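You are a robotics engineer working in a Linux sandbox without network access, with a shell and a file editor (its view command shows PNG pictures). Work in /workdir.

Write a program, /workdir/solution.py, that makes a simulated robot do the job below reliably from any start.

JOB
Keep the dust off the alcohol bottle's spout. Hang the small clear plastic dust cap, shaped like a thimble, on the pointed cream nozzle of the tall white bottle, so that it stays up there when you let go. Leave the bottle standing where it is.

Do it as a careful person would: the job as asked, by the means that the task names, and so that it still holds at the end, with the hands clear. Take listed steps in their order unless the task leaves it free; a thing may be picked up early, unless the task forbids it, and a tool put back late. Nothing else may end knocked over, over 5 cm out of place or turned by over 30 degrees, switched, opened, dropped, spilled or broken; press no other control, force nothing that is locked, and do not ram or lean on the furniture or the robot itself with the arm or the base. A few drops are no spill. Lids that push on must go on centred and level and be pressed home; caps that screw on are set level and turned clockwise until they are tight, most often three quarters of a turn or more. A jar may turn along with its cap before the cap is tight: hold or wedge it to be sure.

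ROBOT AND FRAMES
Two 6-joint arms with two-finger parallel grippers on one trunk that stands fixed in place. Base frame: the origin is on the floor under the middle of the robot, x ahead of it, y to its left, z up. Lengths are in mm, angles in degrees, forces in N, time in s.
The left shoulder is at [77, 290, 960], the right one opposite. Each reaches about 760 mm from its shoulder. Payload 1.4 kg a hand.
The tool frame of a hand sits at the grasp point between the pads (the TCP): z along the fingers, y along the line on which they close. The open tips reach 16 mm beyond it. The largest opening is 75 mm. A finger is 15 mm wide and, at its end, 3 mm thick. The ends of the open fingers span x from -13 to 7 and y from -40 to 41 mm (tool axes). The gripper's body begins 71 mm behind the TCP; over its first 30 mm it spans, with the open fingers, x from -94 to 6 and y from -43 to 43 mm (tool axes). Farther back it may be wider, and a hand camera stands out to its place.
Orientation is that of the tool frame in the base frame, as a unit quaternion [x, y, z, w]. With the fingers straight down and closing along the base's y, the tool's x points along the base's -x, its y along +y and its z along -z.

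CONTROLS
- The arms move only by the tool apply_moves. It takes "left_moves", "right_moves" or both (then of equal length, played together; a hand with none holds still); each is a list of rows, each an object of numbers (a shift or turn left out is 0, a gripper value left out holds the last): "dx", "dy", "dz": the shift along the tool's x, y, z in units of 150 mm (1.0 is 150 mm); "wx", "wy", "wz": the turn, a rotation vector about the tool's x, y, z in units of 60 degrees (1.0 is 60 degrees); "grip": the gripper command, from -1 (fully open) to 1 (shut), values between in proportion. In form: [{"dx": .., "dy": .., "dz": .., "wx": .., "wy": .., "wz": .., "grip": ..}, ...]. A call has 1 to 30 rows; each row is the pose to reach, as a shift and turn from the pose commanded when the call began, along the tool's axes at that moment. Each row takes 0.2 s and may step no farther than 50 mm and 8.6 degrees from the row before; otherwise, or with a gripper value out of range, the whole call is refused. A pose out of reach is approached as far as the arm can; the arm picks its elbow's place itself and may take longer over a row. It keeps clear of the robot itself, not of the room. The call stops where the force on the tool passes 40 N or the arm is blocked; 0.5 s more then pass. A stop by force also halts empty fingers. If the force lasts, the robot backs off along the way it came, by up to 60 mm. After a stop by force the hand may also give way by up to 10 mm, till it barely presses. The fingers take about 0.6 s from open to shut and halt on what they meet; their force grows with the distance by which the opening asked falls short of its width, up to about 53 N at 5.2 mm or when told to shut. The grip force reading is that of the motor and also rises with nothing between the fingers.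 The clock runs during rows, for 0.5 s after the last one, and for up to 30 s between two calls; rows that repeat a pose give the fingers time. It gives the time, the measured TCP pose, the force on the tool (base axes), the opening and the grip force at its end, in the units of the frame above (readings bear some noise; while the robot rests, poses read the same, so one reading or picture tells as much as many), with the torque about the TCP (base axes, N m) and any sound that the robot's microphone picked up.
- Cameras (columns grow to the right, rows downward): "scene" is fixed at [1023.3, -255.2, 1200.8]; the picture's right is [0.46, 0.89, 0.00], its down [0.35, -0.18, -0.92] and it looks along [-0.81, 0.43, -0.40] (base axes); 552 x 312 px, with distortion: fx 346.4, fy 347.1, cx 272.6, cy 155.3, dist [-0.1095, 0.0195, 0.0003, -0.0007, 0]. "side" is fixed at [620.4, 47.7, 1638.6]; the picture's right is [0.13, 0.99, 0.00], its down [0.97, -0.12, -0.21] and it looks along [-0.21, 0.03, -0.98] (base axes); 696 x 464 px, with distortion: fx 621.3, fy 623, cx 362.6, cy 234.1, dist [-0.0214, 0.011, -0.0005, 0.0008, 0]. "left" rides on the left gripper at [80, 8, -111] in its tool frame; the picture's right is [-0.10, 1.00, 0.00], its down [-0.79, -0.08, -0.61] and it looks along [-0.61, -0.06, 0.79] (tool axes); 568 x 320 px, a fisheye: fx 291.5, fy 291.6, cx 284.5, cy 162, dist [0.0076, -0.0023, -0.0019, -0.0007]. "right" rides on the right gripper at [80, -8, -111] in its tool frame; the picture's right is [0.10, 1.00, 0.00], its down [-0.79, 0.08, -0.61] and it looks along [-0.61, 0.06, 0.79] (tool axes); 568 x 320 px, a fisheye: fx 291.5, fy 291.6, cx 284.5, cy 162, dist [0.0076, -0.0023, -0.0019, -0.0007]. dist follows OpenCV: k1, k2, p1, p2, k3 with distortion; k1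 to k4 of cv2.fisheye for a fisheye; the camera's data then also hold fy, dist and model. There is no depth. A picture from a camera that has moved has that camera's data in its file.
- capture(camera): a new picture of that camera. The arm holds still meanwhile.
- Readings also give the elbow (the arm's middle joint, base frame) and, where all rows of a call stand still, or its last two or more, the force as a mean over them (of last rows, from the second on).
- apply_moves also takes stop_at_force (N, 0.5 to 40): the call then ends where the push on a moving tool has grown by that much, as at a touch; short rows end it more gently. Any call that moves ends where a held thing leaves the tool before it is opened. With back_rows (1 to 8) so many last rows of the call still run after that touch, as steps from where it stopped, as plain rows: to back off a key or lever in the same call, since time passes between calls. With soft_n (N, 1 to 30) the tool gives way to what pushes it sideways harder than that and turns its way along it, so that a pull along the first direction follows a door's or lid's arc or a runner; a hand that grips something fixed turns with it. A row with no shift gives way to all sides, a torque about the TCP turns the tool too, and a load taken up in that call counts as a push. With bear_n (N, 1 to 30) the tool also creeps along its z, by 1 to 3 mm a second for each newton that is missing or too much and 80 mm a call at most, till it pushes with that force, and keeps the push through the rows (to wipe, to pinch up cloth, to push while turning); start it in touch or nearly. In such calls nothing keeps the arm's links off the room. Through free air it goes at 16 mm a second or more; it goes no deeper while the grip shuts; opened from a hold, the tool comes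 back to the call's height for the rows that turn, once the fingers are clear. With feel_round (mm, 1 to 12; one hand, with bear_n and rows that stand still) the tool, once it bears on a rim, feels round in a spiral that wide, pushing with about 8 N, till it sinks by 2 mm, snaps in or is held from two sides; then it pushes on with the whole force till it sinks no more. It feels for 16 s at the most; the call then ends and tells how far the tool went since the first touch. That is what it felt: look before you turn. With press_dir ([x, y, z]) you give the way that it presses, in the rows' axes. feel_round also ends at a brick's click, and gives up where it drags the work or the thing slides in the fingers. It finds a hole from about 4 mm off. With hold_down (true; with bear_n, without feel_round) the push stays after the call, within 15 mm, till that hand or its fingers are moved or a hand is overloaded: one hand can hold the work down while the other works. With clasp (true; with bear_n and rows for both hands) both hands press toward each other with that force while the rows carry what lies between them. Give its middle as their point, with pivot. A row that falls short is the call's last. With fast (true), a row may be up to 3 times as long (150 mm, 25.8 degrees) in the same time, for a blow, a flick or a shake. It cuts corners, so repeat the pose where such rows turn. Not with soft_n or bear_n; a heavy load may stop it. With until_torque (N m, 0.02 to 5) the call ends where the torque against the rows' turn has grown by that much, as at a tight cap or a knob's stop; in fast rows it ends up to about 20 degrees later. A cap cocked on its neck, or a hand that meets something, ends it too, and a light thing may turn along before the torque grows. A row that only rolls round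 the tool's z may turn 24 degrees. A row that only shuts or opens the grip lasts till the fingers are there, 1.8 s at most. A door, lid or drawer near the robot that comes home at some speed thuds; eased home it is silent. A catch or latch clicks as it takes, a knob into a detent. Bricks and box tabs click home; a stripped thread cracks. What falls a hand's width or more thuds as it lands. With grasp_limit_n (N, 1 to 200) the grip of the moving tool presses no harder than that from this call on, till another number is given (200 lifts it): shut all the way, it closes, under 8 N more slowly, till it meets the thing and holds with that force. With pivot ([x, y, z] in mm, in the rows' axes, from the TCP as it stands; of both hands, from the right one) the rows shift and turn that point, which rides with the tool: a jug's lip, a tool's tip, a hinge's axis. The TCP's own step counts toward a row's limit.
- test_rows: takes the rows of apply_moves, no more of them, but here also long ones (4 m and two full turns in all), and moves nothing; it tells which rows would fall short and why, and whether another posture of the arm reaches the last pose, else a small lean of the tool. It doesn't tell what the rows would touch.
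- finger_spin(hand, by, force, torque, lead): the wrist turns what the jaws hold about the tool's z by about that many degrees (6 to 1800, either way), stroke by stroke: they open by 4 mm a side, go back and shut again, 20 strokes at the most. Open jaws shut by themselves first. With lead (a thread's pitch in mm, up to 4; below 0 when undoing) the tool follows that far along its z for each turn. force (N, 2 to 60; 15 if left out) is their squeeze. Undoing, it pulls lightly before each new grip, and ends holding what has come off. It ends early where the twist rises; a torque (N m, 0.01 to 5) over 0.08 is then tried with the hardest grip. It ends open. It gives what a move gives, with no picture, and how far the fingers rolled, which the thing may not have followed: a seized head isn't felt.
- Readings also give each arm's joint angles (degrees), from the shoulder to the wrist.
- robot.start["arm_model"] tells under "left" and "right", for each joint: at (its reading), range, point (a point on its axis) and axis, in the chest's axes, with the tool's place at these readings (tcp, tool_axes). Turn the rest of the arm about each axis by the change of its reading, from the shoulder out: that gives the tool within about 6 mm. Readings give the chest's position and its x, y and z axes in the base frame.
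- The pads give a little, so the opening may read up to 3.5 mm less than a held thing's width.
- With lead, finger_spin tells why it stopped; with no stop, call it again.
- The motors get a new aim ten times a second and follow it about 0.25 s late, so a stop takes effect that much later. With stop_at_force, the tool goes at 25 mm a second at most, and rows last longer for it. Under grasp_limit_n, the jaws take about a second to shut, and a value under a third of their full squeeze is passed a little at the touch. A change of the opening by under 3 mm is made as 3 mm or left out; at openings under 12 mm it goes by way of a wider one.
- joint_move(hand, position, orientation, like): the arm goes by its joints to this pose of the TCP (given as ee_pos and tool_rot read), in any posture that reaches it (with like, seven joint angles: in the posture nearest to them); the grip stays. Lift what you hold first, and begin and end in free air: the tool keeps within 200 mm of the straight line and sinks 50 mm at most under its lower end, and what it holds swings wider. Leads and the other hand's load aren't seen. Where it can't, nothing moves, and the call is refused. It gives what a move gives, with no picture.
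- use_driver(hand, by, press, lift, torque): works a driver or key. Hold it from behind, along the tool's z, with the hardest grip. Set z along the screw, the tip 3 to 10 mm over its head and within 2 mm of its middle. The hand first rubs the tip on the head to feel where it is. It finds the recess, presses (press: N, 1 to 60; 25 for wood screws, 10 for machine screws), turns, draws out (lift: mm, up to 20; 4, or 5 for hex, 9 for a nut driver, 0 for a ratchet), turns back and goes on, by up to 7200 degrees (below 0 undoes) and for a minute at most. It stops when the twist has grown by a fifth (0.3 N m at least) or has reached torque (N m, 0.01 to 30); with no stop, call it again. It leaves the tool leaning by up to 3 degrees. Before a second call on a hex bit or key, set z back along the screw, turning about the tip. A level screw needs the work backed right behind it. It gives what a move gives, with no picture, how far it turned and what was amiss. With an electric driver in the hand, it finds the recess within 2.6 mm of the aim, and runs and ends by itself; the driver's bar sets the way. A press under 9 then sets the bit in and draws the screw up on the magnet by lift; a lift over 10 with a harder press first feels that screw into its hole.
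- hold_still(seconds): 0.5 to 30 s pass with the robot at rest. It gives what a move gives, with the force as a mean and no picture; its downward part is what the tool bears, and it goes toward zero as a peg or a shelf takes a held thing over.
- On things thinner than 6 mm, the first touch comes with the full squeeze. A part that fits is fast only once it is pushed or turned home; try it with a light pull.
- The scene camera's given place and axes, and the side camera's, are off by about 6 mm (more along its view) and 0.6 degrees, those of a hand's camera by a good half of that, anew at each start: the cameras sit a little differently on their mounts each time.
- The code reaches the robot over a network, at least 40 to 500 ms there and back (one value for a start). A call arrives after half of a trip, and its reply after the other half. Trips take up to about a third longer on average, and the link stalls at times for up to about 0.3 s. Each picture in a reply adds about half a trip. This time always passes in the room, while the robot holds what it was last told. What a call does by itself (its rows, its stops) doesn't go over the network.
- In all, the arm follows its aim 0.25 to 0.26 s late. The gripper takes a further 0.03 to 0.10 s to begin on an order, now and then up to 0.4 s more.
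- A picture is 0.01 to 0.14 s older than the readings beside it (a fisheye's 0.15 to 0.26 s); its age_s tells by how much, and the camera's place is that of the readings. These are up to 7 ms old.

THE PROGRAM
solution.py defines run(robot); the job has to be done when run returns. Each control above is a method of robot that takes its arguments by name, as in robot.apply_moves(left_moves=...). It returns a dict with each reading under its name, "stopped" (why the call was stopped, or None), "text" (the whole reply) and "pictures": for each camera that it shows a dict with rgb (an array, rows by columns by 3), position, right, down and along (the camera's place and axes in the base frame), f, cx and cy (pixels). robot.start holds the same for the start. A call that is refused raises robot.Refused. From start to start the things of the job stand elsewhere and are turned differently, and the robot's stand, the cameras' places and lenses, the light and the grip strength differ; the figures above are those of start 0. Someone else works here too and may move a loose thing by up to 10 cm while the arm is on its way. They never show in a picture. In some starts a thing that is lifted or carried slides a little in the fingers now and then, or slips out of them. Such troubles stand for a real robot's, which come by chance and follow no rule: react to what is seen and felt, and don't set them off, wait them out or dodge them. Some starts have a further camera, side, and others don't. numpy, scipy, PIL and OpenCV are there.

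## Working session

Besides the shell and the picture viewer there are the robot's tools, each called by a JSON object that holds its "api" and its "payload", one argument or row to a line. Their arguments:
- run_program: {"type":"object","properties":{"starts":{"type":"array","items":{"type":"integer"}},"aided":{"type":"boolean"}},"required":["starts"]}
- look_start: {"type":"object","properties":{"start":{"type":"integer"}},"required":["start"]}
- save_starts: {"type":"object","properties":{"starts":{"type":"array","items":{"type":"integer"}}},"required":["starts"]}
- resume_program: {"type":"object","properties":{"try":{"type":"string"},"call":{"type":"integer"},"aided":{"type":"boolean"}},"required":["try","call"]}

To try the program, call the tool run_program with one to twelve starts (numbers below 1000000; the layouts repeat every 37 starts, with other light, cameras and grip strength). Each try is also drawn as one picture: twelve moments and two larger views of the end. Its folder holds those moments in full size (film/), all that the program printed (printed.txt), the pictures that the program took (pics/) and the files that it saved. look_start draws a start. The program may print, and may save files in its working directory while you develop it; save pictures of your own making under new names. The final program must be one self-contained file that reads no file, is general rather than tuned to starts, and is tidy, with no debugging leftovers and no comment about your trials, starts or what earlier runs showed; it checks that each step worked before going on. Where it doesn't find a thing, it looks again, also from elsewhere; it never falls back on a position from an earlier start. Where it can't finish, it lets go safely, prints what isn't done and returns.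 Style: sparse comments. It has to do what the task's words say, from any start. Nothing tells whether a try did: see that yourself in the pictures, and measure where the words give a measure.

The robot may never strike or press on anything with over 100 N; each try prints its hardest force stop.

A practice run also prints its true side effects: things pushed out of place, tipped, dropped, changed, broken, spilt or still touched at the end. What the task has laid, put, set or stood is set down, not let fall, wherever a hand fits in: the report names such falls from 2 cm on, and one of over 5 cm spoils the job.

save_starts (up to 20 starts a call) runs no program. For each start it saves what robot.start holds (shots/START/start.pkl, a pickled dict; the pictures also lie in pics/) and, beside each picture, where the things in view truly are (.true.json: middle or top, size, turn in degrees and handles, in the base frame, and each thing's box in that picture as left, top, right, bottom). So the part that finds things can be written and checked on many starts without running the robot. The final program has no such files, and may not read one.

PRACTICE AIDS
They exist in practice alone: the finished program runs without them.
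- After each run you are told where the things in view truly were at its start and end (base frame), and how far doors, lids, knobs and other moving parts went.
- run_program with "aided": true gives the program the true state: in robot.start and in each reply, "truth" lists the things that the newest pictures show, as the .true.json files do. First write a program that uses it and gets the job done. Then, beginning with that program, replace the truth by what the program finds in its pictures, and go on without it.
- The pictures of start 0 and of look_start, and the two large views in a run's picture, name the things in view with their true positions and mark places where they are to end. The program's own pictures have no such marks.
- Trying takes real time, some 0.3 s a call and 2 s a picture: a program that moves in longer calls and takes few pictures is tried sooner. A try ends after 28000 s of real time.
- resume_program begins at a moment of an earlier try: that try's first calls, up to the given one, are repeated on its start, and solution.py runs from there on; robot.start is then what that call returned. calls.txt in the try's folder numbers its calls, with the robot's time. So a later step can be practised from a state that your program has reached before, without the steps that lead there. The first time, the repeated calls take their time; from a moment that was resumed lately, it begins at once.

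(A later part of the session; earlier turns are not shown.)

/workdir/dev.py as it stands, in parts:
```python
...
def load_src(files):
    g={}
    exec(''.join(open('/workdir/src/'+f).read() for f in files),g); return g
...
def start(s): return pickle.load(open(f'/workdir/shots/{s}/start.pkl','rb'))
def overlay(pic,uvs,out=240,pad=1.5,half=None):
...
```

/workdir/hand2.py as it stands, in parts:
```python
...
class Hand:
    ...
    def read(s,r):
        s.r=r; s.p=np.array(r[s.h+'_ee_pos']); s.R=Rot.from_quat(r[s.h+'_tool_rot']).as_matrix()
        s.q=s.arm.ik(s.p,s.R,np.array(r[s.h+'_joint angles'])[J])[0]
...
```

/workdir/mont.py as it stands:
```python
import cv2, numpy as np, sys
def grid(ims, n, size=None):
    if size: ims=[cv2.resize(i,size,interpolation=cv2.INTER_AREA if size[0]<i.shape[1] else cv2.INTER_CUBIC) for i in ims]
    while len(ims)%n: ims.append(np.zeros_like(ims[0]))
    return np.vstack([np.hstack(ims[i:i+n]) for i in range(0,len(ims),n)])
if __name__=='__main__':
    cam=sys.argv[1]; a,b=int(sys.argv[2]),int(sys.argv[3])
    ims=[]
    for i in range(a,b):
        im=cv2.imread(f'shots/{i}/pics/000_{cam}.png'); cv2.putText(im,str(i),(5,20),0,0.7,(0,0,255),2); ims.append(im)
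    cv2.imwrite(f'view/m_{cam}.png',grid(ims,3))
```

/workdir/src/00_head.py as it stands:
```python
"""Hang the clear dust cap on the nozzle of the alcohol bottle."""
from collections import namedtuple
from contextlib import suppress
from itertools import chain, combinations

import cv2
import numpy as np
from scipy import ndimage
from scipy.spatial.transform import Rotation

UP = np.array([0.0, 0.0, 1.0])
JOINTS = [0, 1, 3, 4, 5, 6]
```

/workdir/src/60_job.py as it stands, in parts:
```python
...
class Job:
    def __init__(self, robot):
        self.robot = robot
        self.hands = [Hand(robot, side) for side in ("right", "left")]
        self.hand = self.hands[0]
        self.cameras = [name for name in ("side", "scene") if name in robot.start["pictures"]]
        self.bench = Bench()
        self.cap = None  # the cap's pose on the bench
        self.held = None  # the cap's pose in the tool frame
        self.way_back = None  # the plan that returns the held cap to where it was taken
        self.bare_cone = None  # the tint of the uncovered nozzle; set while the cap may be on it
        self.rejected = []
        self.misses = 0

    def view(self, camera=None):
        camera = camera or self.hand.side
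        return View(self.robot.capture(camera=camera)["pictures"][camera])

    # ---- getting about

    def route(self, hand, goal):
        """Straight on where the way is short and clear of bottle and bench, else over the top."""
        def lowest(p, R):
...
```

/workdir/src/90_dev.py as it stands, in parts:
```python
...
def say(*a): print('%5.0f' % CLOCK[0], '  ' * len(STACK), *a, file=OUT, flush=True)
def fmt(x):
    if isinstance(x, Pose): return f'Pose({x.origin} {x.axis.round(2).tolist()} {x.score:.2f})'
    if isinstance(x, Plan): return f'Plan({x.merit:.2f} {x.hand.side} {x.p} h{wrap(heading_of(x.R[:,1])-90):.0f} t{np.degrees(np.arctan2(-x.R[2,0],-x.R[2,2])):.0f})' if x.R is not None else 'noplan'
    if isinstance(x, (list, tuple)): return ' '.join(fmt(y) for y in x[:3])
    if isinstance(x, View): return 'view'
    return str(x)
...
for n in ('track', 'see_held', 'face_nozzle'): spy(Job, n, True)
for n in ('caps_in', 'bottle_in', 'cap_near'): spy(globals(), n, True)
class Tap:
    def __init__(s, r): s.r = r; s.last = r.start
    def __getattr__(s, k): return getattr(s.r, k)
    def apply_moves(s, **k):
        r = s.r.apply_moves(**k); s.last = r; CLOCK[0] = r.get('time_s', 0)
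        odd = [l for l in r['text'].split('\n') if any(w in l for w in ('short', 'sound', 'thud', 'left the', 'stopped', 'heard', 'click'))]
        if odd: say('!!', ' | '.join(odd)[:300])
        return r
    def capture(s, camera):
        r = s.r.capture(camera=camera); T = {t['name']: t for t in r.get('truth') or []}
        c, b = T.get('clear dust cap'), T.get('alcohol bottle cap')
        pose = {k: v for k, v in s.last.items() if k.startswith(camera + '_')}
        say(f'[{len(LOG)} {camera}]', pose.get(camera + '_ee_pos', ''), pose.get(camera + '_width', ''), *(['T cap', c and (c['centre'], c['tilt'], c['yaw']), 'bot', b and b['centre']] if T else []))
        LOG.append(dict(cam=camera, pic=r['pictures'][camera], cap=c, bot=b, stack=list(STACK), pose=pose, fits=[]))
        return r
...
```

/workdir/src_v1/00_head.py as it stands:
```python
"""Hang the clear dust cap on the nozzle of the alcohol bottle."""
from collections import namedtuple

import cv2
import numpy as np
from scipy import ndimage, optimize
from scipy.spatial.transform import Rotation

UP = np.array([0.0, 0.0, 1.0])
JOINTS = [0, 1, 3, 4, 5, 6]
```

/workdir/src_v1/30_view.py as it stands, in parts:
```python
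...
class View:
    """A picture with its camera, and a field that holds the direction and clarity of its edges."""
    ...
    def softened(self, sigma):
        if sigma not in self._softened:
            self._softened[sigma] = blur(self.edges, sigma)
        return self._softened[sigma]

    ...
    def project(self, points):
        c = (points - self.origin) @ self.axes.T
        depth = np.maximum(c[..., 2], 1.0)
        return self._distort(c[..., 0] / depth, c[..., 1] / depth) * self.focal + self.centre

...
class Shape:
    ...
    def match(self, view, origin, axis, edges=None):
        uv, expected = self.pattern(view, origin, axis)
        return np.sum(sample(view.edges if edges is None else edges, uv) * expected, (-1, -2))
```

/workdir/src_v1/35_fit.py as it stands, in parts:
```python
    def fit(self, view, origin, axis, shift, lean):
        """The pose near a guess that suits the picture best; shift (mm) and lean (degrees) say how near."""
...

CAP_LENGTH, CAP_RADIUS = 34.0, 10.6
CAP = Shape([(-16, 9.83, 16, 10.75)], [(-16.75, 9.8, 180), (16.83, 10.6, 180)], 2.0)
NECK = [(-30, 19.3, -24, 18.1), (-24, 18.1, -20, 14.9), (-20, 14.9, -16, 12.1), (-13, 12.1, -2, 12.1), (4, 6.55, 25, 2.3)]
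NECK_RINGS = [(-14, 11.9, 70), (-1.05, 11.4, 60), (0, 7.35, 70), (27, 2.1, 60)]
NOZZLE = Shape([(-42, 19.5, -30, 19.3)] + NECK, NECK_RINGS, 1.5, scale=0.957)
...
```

View /workdir/view/a.png

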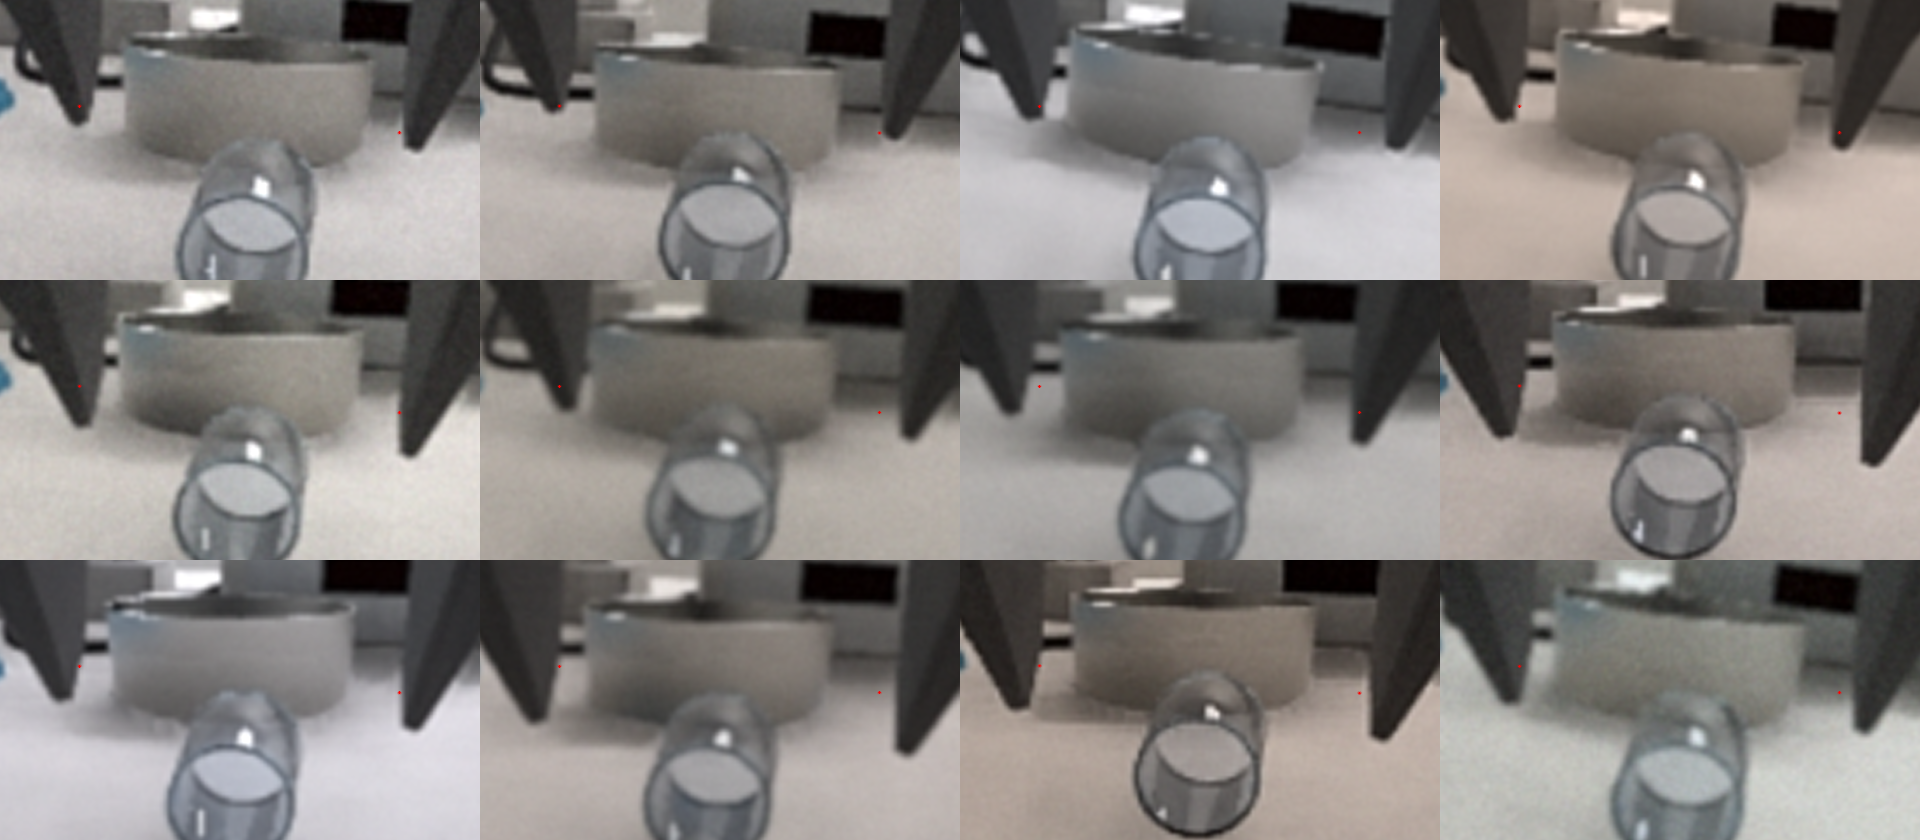

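```bash
cd /workdir; cat > t_tips2.py <<'E'
from dev import *
globals().update(load_src(['00_head.py','10_arm.py','30_view.py','35_fit.py','40_find.py']))
from mont import grid
ims=[]
for s in range(0,40,5):
    S=start(s)
    for c in ('right','left'):
        ims.append(cv2.resize(S['pictures'][c]['rgb'][:,:,::-1],(480,270)))
cv2.imwrite('view/a.png',grid(ims,4))
E
python t_tips2.py
```

```text
(no output)
```

View /workdir/view/a.png

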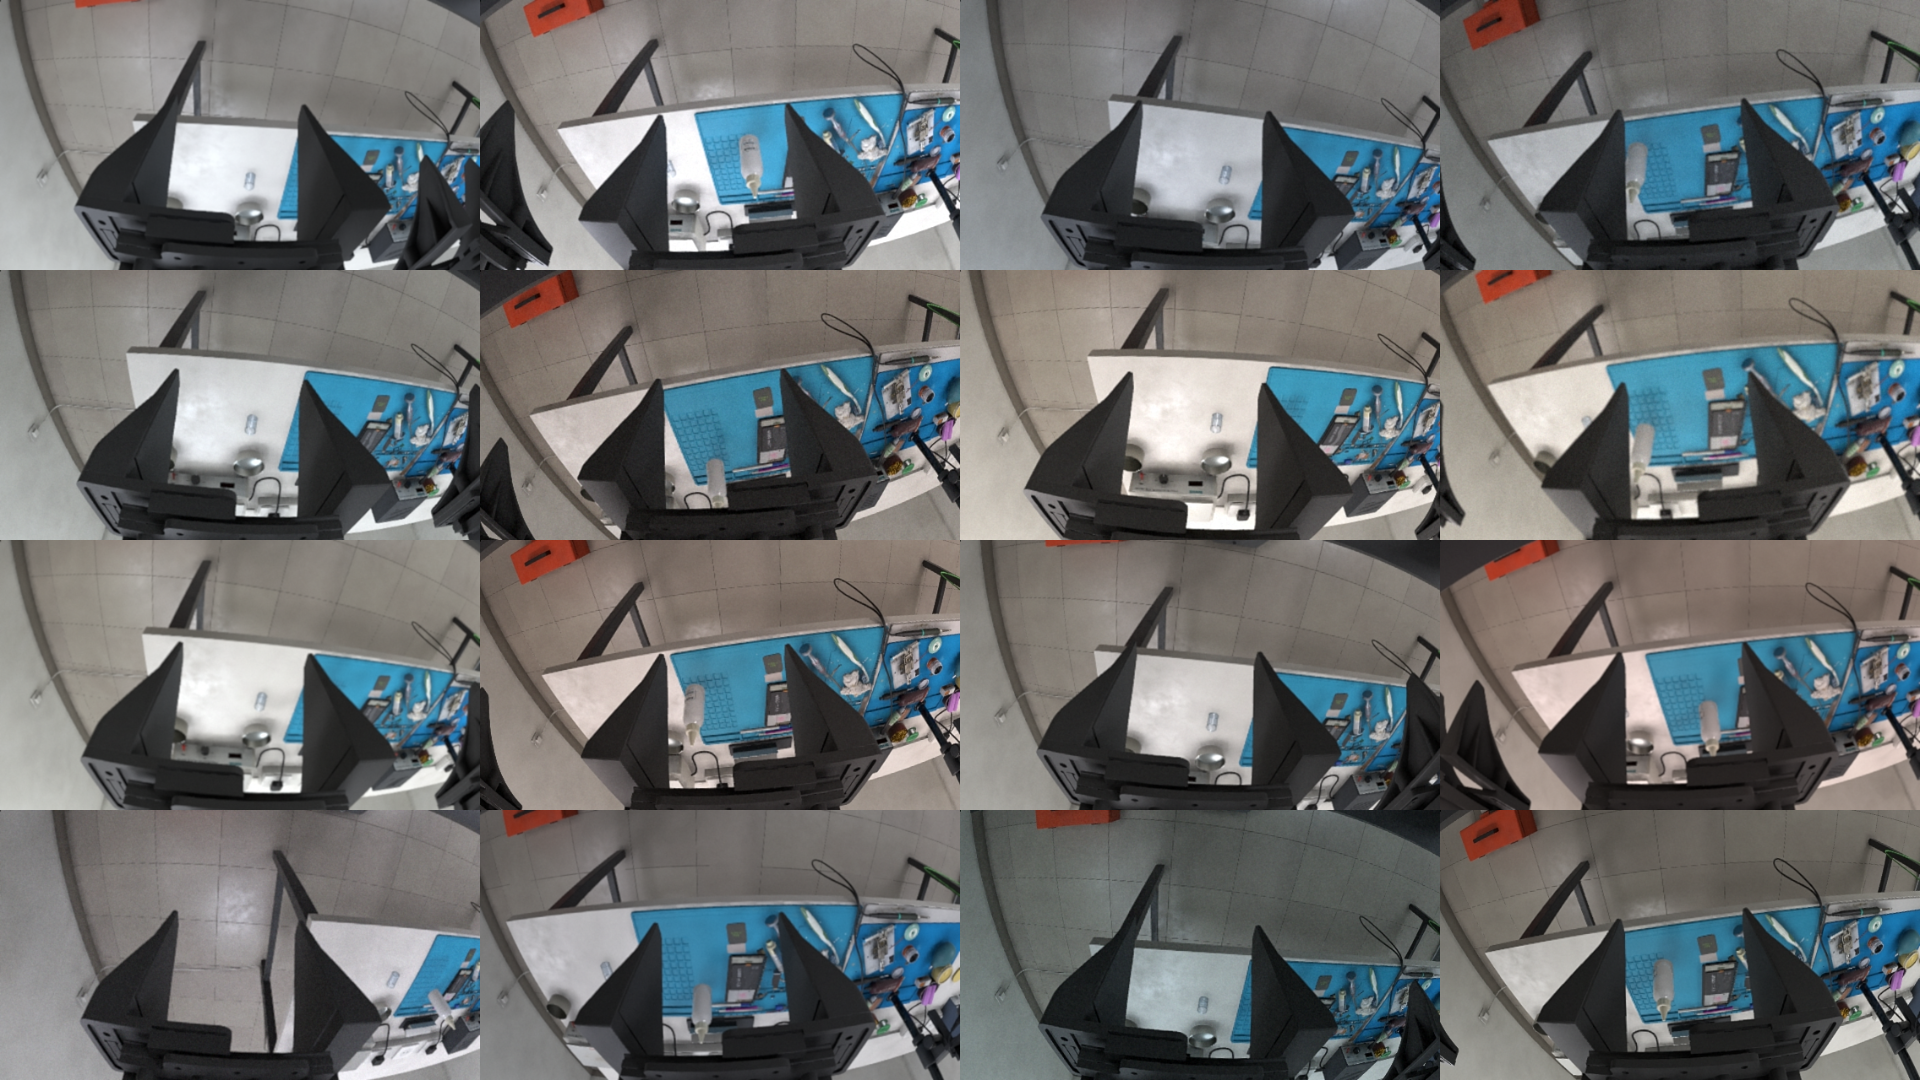

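```bash
cd /workdir; cat > t_tips3.py <<'E'
from dev import *
globals().update(load_src(['00_head.py','10_arm.py','30_view.py','35_fit.py','40_find.py']))
from mont import grid
np.set_printoptions(precision=1,suppress=True,linewidth=200)
S=start(15); c='right'; pic=S['pictures'][c]; v=View(pic)
im=cv2.resize(pic['rgb'][100:280,110:450,::-1],None,fx=5,fy=5,interpolation=cv2.INTER_CUBIC)
im=(255*(im/255.)**0.6).astype(np.uint8)
for x in range(110,450,10):
    for y in range(100,280,10):
        cv2.circle(im,((x-110)*5+2,(y-100)*5+2),2 if x%50 or y%50 else 4,(0,0,255),-1)
        if x%50==0 and y%50==0: cv2.putText(im,f'{x},{y}',((x-110)*5+6,(y-100)*5),0,0.5,(0,0,255),1)
cv2.imwrite('view/a.png',im)
E
python t_tips3.py
```

```text
(no output)
```

View /workdir/view/a.png

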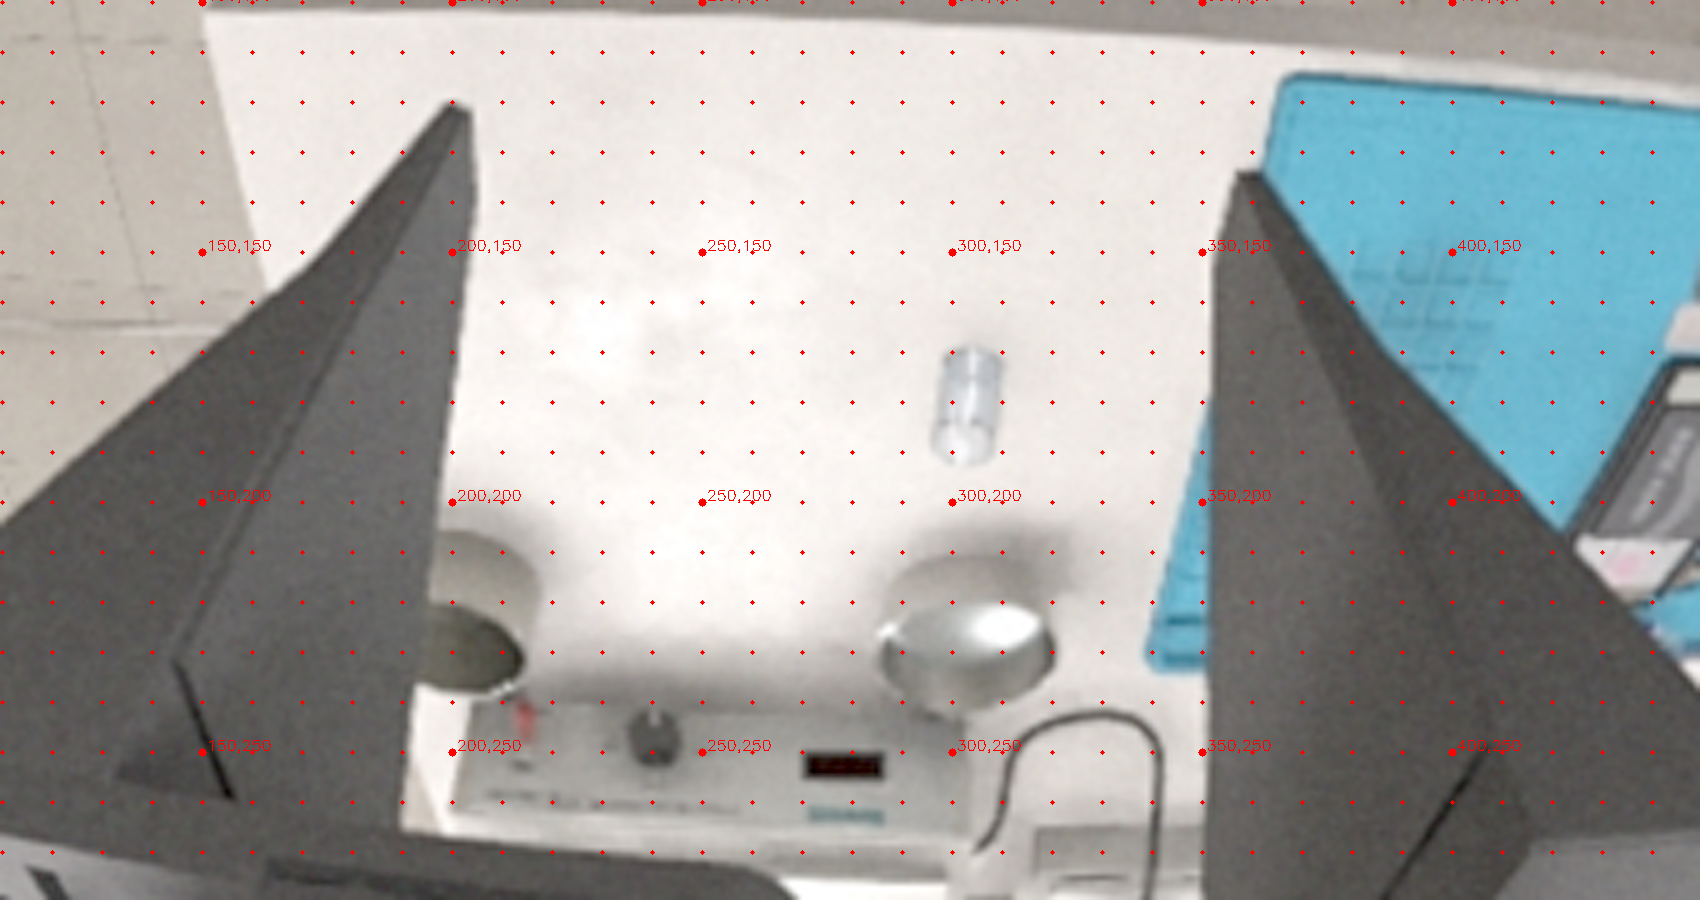

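```bash
cd /workdir; export OMP_NUM_THREADS=1; cat > t_tips4.py <<'E'
from dev import *
globals().update(load_src(['00_head.py','10_arm.py','30_view.py','35_fit.py','40_find.py']))
from scipy.optimize import least_squares, minimize
np.set_printoptions(precision=1,suppress=True,linewidth=200)
def pose(S,c): return np.array(S[c+'_ee_pos']),Rotation.from_quat(S[c+'_tool_rot']).as_matrix(),S[c+'_width']
class Fingers(Shape):
    def __init__(self, V, R, width):
        k=(np.arange(8)[:,None,None]+.5)/8
        pts=(V[:-1]+k*np.diff(V,axis=0)+[0,width/2,0]).reshape(-1,3); d=np.tile(np.diff(V,axis=0)/8,(8,1))
        self.points,self.pieces=(np.vstack([a,a*[1,-1,1]])@R.T for a in (pts,d))
    def outline(self, view, origin, axis):
        points=origin[...,None,:]+self.points; uv=view.project(points)
        return uv,(view.project(points+self.pieces)-uv)@[1,1j]
if __name__=='__main__':
    S=start(15); v=View(S['pictures']['right']); p,R,w=pose(S,'right')
    A=np.array([(196,215),(204.5,140),(203.5,122),(199,120),(170,153),(135,183)]); B=np.array([(351.5,228),(352.5,151),(357.5,134),(362,134),(386,169),(415,198)])
    def res(x):
        V=x[3:].reshape(-1,3); P=V+[0,w/2,0]
        r=[(v.project(p+(x[:3]+P*[1,s,1])@R.T)-T).ravel() for s,T in((-1,A),(1,B))]
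        return np.r_[r[0],r[1],V[:3,1]*3,(V[1:4,2]-16)*3,(V[3:,0]-5.5)*1,x[:3]*0.01]
    r=least_squares(res,np.r_[0,0,0,np.array([[-30,0,-25],[-7,0,16],[5,0,16],[5,3,16],[5,10,-10],[5,20,-30]]).ravel()])
    V=r.x[3:].reshape(-1,3); print(r.x[:3],V,r.fun)
    D=[]
    for s in range(40):
        S=start(s)
        for c in('right','left'): D.append((s,c,View(S['pictures'][c]),*pose(S,c)))
    for d in sorted(glob.glob('runs/021_*')+glob.glob('runs/018_*')+glob.glob('runs/016_*')):
        L=pickle.load(open(d+'/log.pkl','rb'))
        for e in [e for e in L if 'cap_near' in dict(e['fits']) or 'caps_in' in dict(e['fits']) and e['cam'] in('left','right')][:3]:
            if e['cam'] in('left','right'): D.append((d[5:],e['cam'],View(e['pic']),*pose(e['pose'],e['cam'])))
    for it in range(3):
        F=[Fingers(V,R,w).fit(v,p,R[:,2],[3,3,7],0) for s,c,v,p,R,w in D]
        O=np.array([(f.origin-d[3])@d[4] for f,d in zip(F,D)]); m=O[:80].mean(0)
        print(it,'mean',m,O[:80:2].mean(0),O[1:80:2].mean(0),O[80:].mean(0),'std',O[:80].std(0),'score %.3f min %.3f'%(np.mean([f.score for f in F]),np.min([f.score for f in F])),flush=True)
        def cost(x):
            W=x.reshape(-1,3); pen=0.01*np.sum((W-V)**2)/100+0.02*np.sum((np.linalg.norm(np.diff(W,axis=0),axis=1)-L0)**2)/10+0.01*np.sum(W[:3,1]**2)
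            return pen-np.mean([Fingers(W,d[4],d[5]).match(d[2],d[3]+d[4]@(o-m*[1,0,1]),d[4][:,2],d[2].softened(0.5)) for d,o in zip(D,O)])
        L0=np.linalg.norm(np.diff(V,axis=0),axis=1)
        r=minimize(cost,(V+m*[1,0,1]).ravel(),method='L-BFGS-B',options=dict(eps=0.08,maxiter=15)); V=r.x.reshape(-1,3); print(V.tolist(),r.fun)
    pickle.dump(V,open('finger.pkl','wb'))
    for d,f,o in zip(D,F,O): print(d[0],d[1],d[5],(f.origin-d[3])@d[2].axes.T,'%.2f'%f.score) if len(str(d[0]))>3 or f.score<0.9 else 0
E
time python t_tips4.py
```

```text
[ 3.5 -2.2 -7.5] [[-28.2  -0.  -14.1]
 [ -4.8   0.   16. ]
 [  5.6   0.   16. ]
 [  6.1   2.3  16. ]
 [  5.4   8.1 -10.1]
 [  5.   16.3 -28.4]] [-0.8  1.2 -0.2 -0.4 -0.4 -0.4 -0.6  0.4  0.4 -0.3  1.6 -2.5 -0.5 -1.3 -0.4  0.3 -0.6  0.3 -0.5 -0.2  0.4  0.3  1.3  2.7 -0.1  0.   0.1 -0.  -0.1  0.1  0.6 -0.1 -0.5  0.  -0.  -0.1]
0 mean [ 0.1 -0.5 -0.6] [ 0.4 -0.6 -1.3] [-0.3 -0.4  0.2] [-0.3 -0.8 -1.5] std [2.7 2.2 3.7] score 1.087 min 0.819
[[-28.089265787436773, 0.025347497123534513, -14.61267509899615], [-4.715247224469849, -0.08898168982280477, 15.379014058106451], [5.850873924435302, 0.06693751929595719, 15.468981767675853], [6.555962108474415, 2.2277170694183215, 15.643486946944417], [5.513059721430446, 7.9560779944478375, -10.73730348709465], [5.052597182854568, 16.182632035913944, -29.036068983683]] -1.0948327382388516
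1 mean [ 0.  -0.5 -0.1] [ 0.4 -0.6 -0.8] [-0.3 -0.4  0.7] [-0.2 -0.9 -1. ] std [2.7 2.2 3.7] score 1.098 min 0.835
[[-28.044353326521556, 0.025347497123343547, -14.67557497531784], [-4.670334763554658, -0.08898168982313606, 15.316114181784753], [5.895786385350598, 0.06693751929593164, 15.406081891354217], [6.600874569389651, 2.2277170694182327, 15.580587070622753], [5.5579721823456225, 7.956077994447636, -10.800203363416355], [5.0975096437697704, 16.182632035913826, -29.0989688600047]] -1.0974556346699742
2 mean [ 0.  -0.5 -0. ] [ 0.3 -0.6 -0.7] [-0.3 -0.4  0.7] [-0.3 -0.9 -0.9] std [2.7 2.2 3.7] score 1.098 min 0.835
[[-28.042415161115798, 0.0253474971232962, -14.680119785129337], [-4.668396598148909, -0.08898168982321678, 15.311569371973253], [5.897724550756375, 0.06693751929592512, 15.401537081542733], [6.602812734795412, 2.2277170694182113, 15.576042260811262], [5.559910347751369, 7.956077994447587, -10.804748173227857], [5.099447809175525, 16.1826320359138, -29.1035136698162]] -1.097481232092402
016_start400 right 48.0 [1.4 1.9 2.1] 1.19
016_start400 right 48.0 [0.7 1.4 2. ] 0.96
016_start400 left 48.0 [-1.8  1.7  3.3] 1.00
016_start401 right 47.9 [-3.2  2.4 -3.8] 1.15
016_start401 right 47.9 [-3.4  2.3 -4.4] 1.03
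016_start401 left 47.9 [-2.5  2.2 -3.1] 1.14
016_start402 right 48.0 [-0.3  1.1 -1.4] 0.95
016_start402 right 48.0 [-0.3  1.6 -0.3] 0.99
016_start402 right 48.5 [-0.4  1.7 -1. ] 1.05
016_start403 right 48.0 [-3.8  2.4  0.8] 1.08
016_start403 right 48.0 [-3.6  2.8 -0.4] 0.96
016_start403 left 48.0 [ 0.5 -4.   0.5] 1.05
016_start404 right 48.1 [ 4.2 -1.   9.2] 1.04
016_start404 right 48.1 [ 4.3 -1.6  8.9] 0.94
016_start404 left 48.1 [-2.   0.2 -3.9] 1.02
016_start405 right 48.0 [-0.9 -1.1 -1. ] 1.07
016_start405 right 48.0 [-1.4 -1.4 -0.7] 1.03
016_start405 right 47.7 [-1.1 -1.4  0.3] 0.92
018_start410 right 47.9 [-1.1  2.1  6.3] 1.05
018_start410 right 47.9 [-0.6  2.5  4.1] 0.98
018_start410 right 47.9 [-0.8  2.4  6.7] 1.04
018_start411 right 48.0 [-1.   4.9  2.3] 0.86
018_start411 right 48.0 [-0.9  4.2  3.3] 1.00
018_start411 right 47.5 [-1.3  4.4  3.2] 1.06
018_start412 right 48.0 [-2.6  3.5 -5.8] 1.10
018_start412 right 48.0 [-2.8  3.6 -6.9] 0.97
018_start412 right 48.1 [-2.5  3.5 -5.9] 1.26
018_start413 right 48.0 [1.4 1.  4.5] 1.00
018_start413 right 48.0 [1.7 2.1 4. ] 0.92
018_start413 right 47.7 [1.9 2.2 5. ] 1.19
018_start414 right 48.0 [-2.7 -1.5  9.1] 1.09
018_start414 right 48.0 [-1.4 -1.1  7.3] 0.92
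018_start414 right 47.9 [-1.8 -1.6  9.3] 1.21
018_start415 right 48.1 [-3.9  1.3  2.4] 0.84
018_start415 right 48.1 [-3.6  1.5  1.4] 1.02
018_start415 right 47.7 [-3.6  1.7  2. ] 1.23
021_start250444 right 48.1 [ 1.5  1.6 -2.8] 0.93
021_start250444 right 48.1 [ 1.4  0.7 -1.1] 1.02
021_start250444 right 48.1 [ 1.4  1.  -0.2] 1.00
021_start500440 right 48.1 [-1.7 -1.7 -8.3] 1.07
021_start500440 right 48.1 [-1.8 -1.4 -8.9] 1.01
021_start500440 right 48.1 [-1.6 -1.9 -7.7] 0.98
021_start612441 right 48.0 [-0.4  0.4 -1.9] 0.87
021_start612441 right 48.0 [-0.6  0.2 -3. ] 0.95
021_start612441 right 48.0 [-0.2  1.  -2.5] 1.01
021_start733442 right 47.9 [-0.5 -2.2 -8.7] 1.00
021_start733442 right 47.9 [ -0.8  -1.3 -10.9] 0.92
021_start733442 right 47.9 [ -0.2  -1.4 -10.3] 0.99
021_start904443 right 48.0 [-0.8 -1.1 -4.8] 1.15
021_start904443 right 48.0 [-0.6 -0.6 -5.6] 1.01
021_start904443 right 48.0 [-0.5 -0.4 -5.6] 1.11
021_start99445 right 47.9 [-0.8 -1.5 -1.2] 1.07
021_start99445 right 47.9 [-0.9 -0.6 -2.8] 0.98
021_start99445 right 47.9 [-1.6  1.  -4.4] 0.96
real	0m55.044s
user	0m48.850s
sys	0m4.735s
```

```bash
cd /workdir; export OMP_NUM_THREADS=1; cat > t_tips5.py <<'E'
from t_tips4 import *
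from mont import grid
V=np.array([[-28,0,-14.7],[-4.7,0,15.3],[5.9,0,15.4],[6.6,2.2,15.6],[5.6,8,-10.8],[5.1,16.2,-29.1]])
ims=[];O=[]
for s in range(40):
    S=start(s)
    for c in('right','left'):
        v=View(S['pictures'][c]); p,R,w=pose(S,c); M=Fingers(V,R,w); t=time.time(); f=M.fit(v,p,R[:,2],[3,3,7],0); t=time.time()-t
        g=M.fit(v,p+v.axes.T@[4,-4,8],R[:,2],[4,4,9],0); h=M.fit(v,p+v.axes.T@[-4,4,-8],R[:,2],[4,4,9],0)
        O.append((f.score,s,c,(v.origin-p)@R,(f.origin-p)@v.axes.T,max(np.linalg.norm(g.origin-f.origin),np.linalg.norm(h.origin-f.origin)),t,overlay(S['pictures'][c],[M.outline(v,f.origin,None)[0]],480,1.1)[110:370]))
O.sort(key=lambda o:o[0])
for o in O[:12]: print('%.2f'%o[0],*o[1:5],'%.1f %.2f'%o[5:7])
print('max disagreement',sorted(round(o[5],1) for o in O)[-5:]); print(np.std([o[3] for o in O[:]if o[2]=='right'],0), np.std([o[4] for o in O],0),np.abs([o[4] for o in O]).max(0))
cv2.imwrite('view/a.png',grid([o[-1] for o in O[:8]],4))
L=pickle.load(open('runs/021_start500440/log.pkl','rb'))
for e in L[:30]:
    if e['cam']=='right':
        p,R,w=pose(e['pose'],'right'); print((np.array(e['pic']['position'])-p)@R,end=' ')
E
python t_tips5.py
```

```text
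1.00 16 left [  81.1    7.4 -110.4] [-3.7  0.4  0.7] 0.1 0.05
1.03 39 left [  80.6    6.4 -110.4] [-5.8  1.5  4.4] 0.1 0.05
1.04 0 right [  80.7   -8.3 -110.3] [-1.3 -4.4 -1.7] 0.0 0.06
1.05 13 right [  79.9   -7.1 -110.4] [ 1.  -2.4 -0.3] 0.0 0.06
1.05 28 left [  79.9    8.4 -110.7] [-0.3  2.3 -2. ] 0.2 0.05
1.06 35 right [  81.    -7.2 -110.4] [-2.8  1.2  3.5] 0.1 0.05
1.07 3 left [  79.5    8.6 -110.3] [-3.4 -2.2  0.7] 0.8 0.06
1.07 37 left [  80.9    6.8 -110.3] [-0.5  3.  -4.2] 0.0 0.04
1.08 25 left [  81.1    8.  -110.6] [ 0.7 -0.7  3.2] 0.2 0.05
1.08 6 right [  80.6   -6.8 -110.2] [ 1.2 -3.6  0.6] 0.1 0.06
1.08 32 right [  80.1   -8.6 -110.6] [-0.   0.4  4.9] 0.0 0.05
1.08 22 right [  80.7   -8.6 -110.7] [-2.1  0.9  4.5] 0.0 0.05
max disagreement [np.float64(0.3), np.float64(0.3), np.float64(0.4), np.float64(0.6), np.float64(0.8)]
[0.5 0.5 0.2] [2.2 2.3 4. ] [ 5.8  6.5 13.1]
[  80.8   -8.4 -110.3] [  80.4   -8.6 -110.3] [  80.7   -8.6 -110.4] [  80.6   -8.4 -110.7] [  80.4   -8.4 -110.5] [  80.5   -8.3 -110.6] [  80.3   -8.3 -110.6] [  80.3   -8.5 -110.2] [  80.7   -8.6 -110.1] [  80.3   -8.5 -110.2] [  80.7   -8.5 -110.1] [  80.9   -8.5 -110. ] [  80.7   -8.3 -110. ] [  80.4   -8.7 -109.8] 
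```

View /workdir/view/a.png

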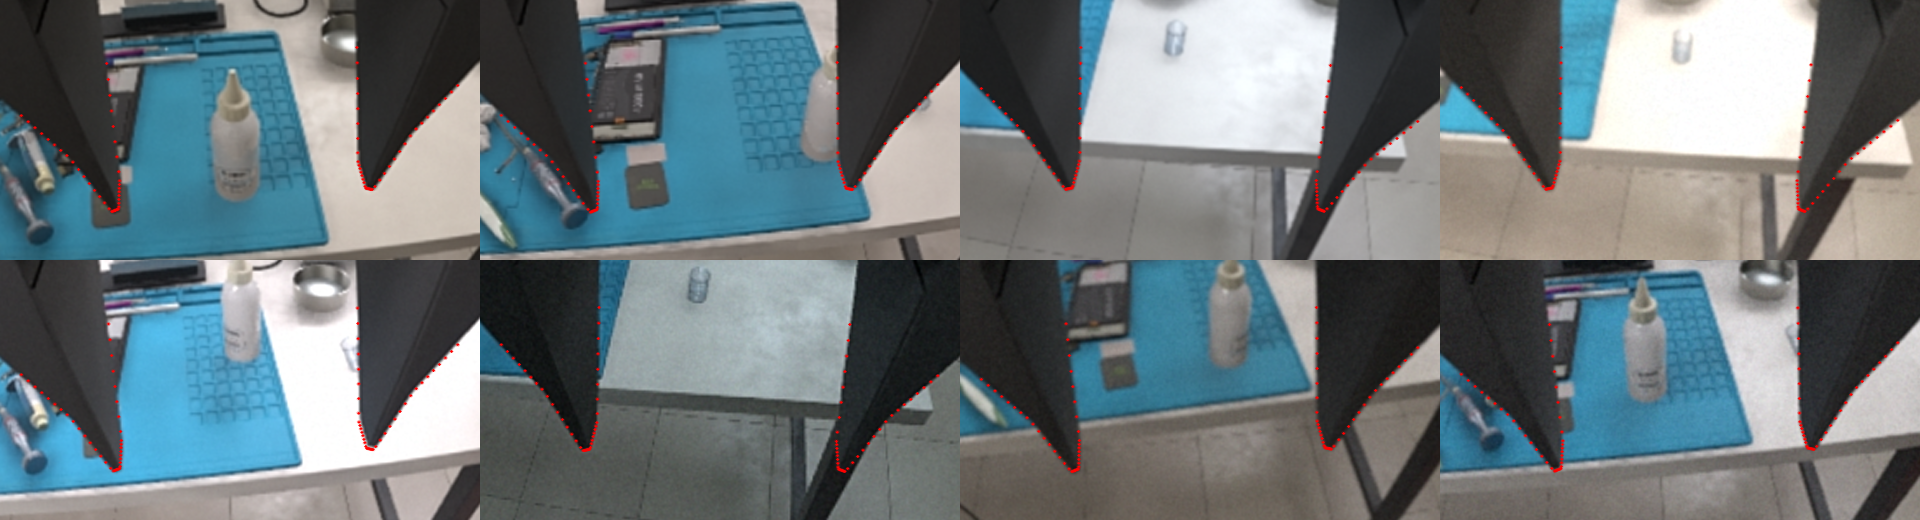

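```bash
cd /workdir; python - <<'E'
s=open('src/35_fit.py').read()
s=s.replace('''

CAP_LENGTH, CAP_RADIUS = 34.0, 10.6
''','''

class Fingers(Shape):
    """The outline of the two open fingers as their own camera sees it."""

    CORNERS = np.array([[-28, 0, -14.7], [-4.7, 0, 15.3], [5.9, 0, 15.4],
                        [6.6, 2.2, 15.6], [5.6, 8, -10.8], [5.1, 16.2, -29.1]])

    def __init__(self, hand):
        line = np.linspace(self.CORNERS[:-1], self.CORNERS[1:], 9) + [0, hand.width / 2, 0]
        both = np.concatenate([line, line * [1, -1, 1]], 1) @ hand.R.T
        self.starts, self.ends = both[:-1].reshape(-1, 3), both[1:].reshape(-1, 3)

    def outline(self, view, origin, axis):
        a, b = (view.project(origin[..., None, :] + points) for points in (self.starts, self.ends))
        return (a + b) / 2, (b - a) @ [1, 1j]


def mount_error(view, hand):
    """How far a hand's camera truly sits from its given place, in its own axes."""
    pose = Fingers(hand).fit(view, hand.p, UP, [4, 4, 9], 0)
    return view.axes @ (hand.p - pose.origin) * (pose.score > 0.75)


CAP_LENGTH, CAP_RADIUS = 34.0, 10.6
''')
open('src/35_fit.py','w').write(s)
s=open('src/60_job.py').read()
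s=s.replace('''        self.misses = 0

    def view(self, camera=None):
        camera = camera or self.hand.side
        return View(self.robot.capture(camera=camera)["pictures"][camera])
''','''        self.misses = 0
        self.mounts = {}
        self.mounts = {hand.side: mount_error(self.view(hand.side), hand) for hand in self.hands}

    def view(self, camera=None):
        camera = camera or self.hand.side
        view = View(self.robot.capture(camera=camera)["pictures"][camera])
        view.origin += self.mounts.get(camera, np.zeros(3)) @ view.axes
        return view
''').replace('''        self.mounts = {}
        self.mounts = {hand.side: mount_error(self.view(hand.side), hand) for hand in self.hands}
''','''        self.mounts = {}
        for hand in self.hands:
            self.mounts[hand.side] = mount_error(self.view(hand.side), hand)
''')
open('src/60_job.py','w').write(s)
s=open('src/90_dev.py').read()
s=s.replace("for n in ('caps_in', 'bottle_in', 'cap_near')","for n in ('caps_in', 'bottle_in', 'cap_near', 'mount_error')")
s=s.replace("class Tap:","""_cg = Job.check_grip
def check_grip(s):
    if STACK and STACK[-1] == 'pick': say('grip', s.hand.width, fmt(s.held))
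    _cg(s)
Job.check_grip = check_grip
class Tap:""")
s=s.replace("fits=[]))","fits=[], mount=None))")
open('src/90_dev.py','w').write(s)
E
./build.sh src/90_dev.py; cat summ.py
```

```text
1097 solution.py
import sys,glob,re
for d in sorted(glob.glob(f'runs/{sys.argv[1]}_*'),key=lambda s:int(s.split('start')[1])):
    try: L=open(d+'/trace.txt').read().split('\n')
    except Exception: print(d,'no trace'); continue
    steps=''.join({'find_cap':'F','inspect':'i','pick':'P','set_down':'S','hang':'H','is_hung':'V','recover':'!'}.get(l.split()[1],'') for l in L if len(l.split())>1 and '=' not in l)
    tr=[l.strip()[:150] for l in L if 'TROUBLE' in l or '!!' in l or 'Error' in l]
    print(d[5:],steps,L[-2][:5],*tr,sep=' | ')
```

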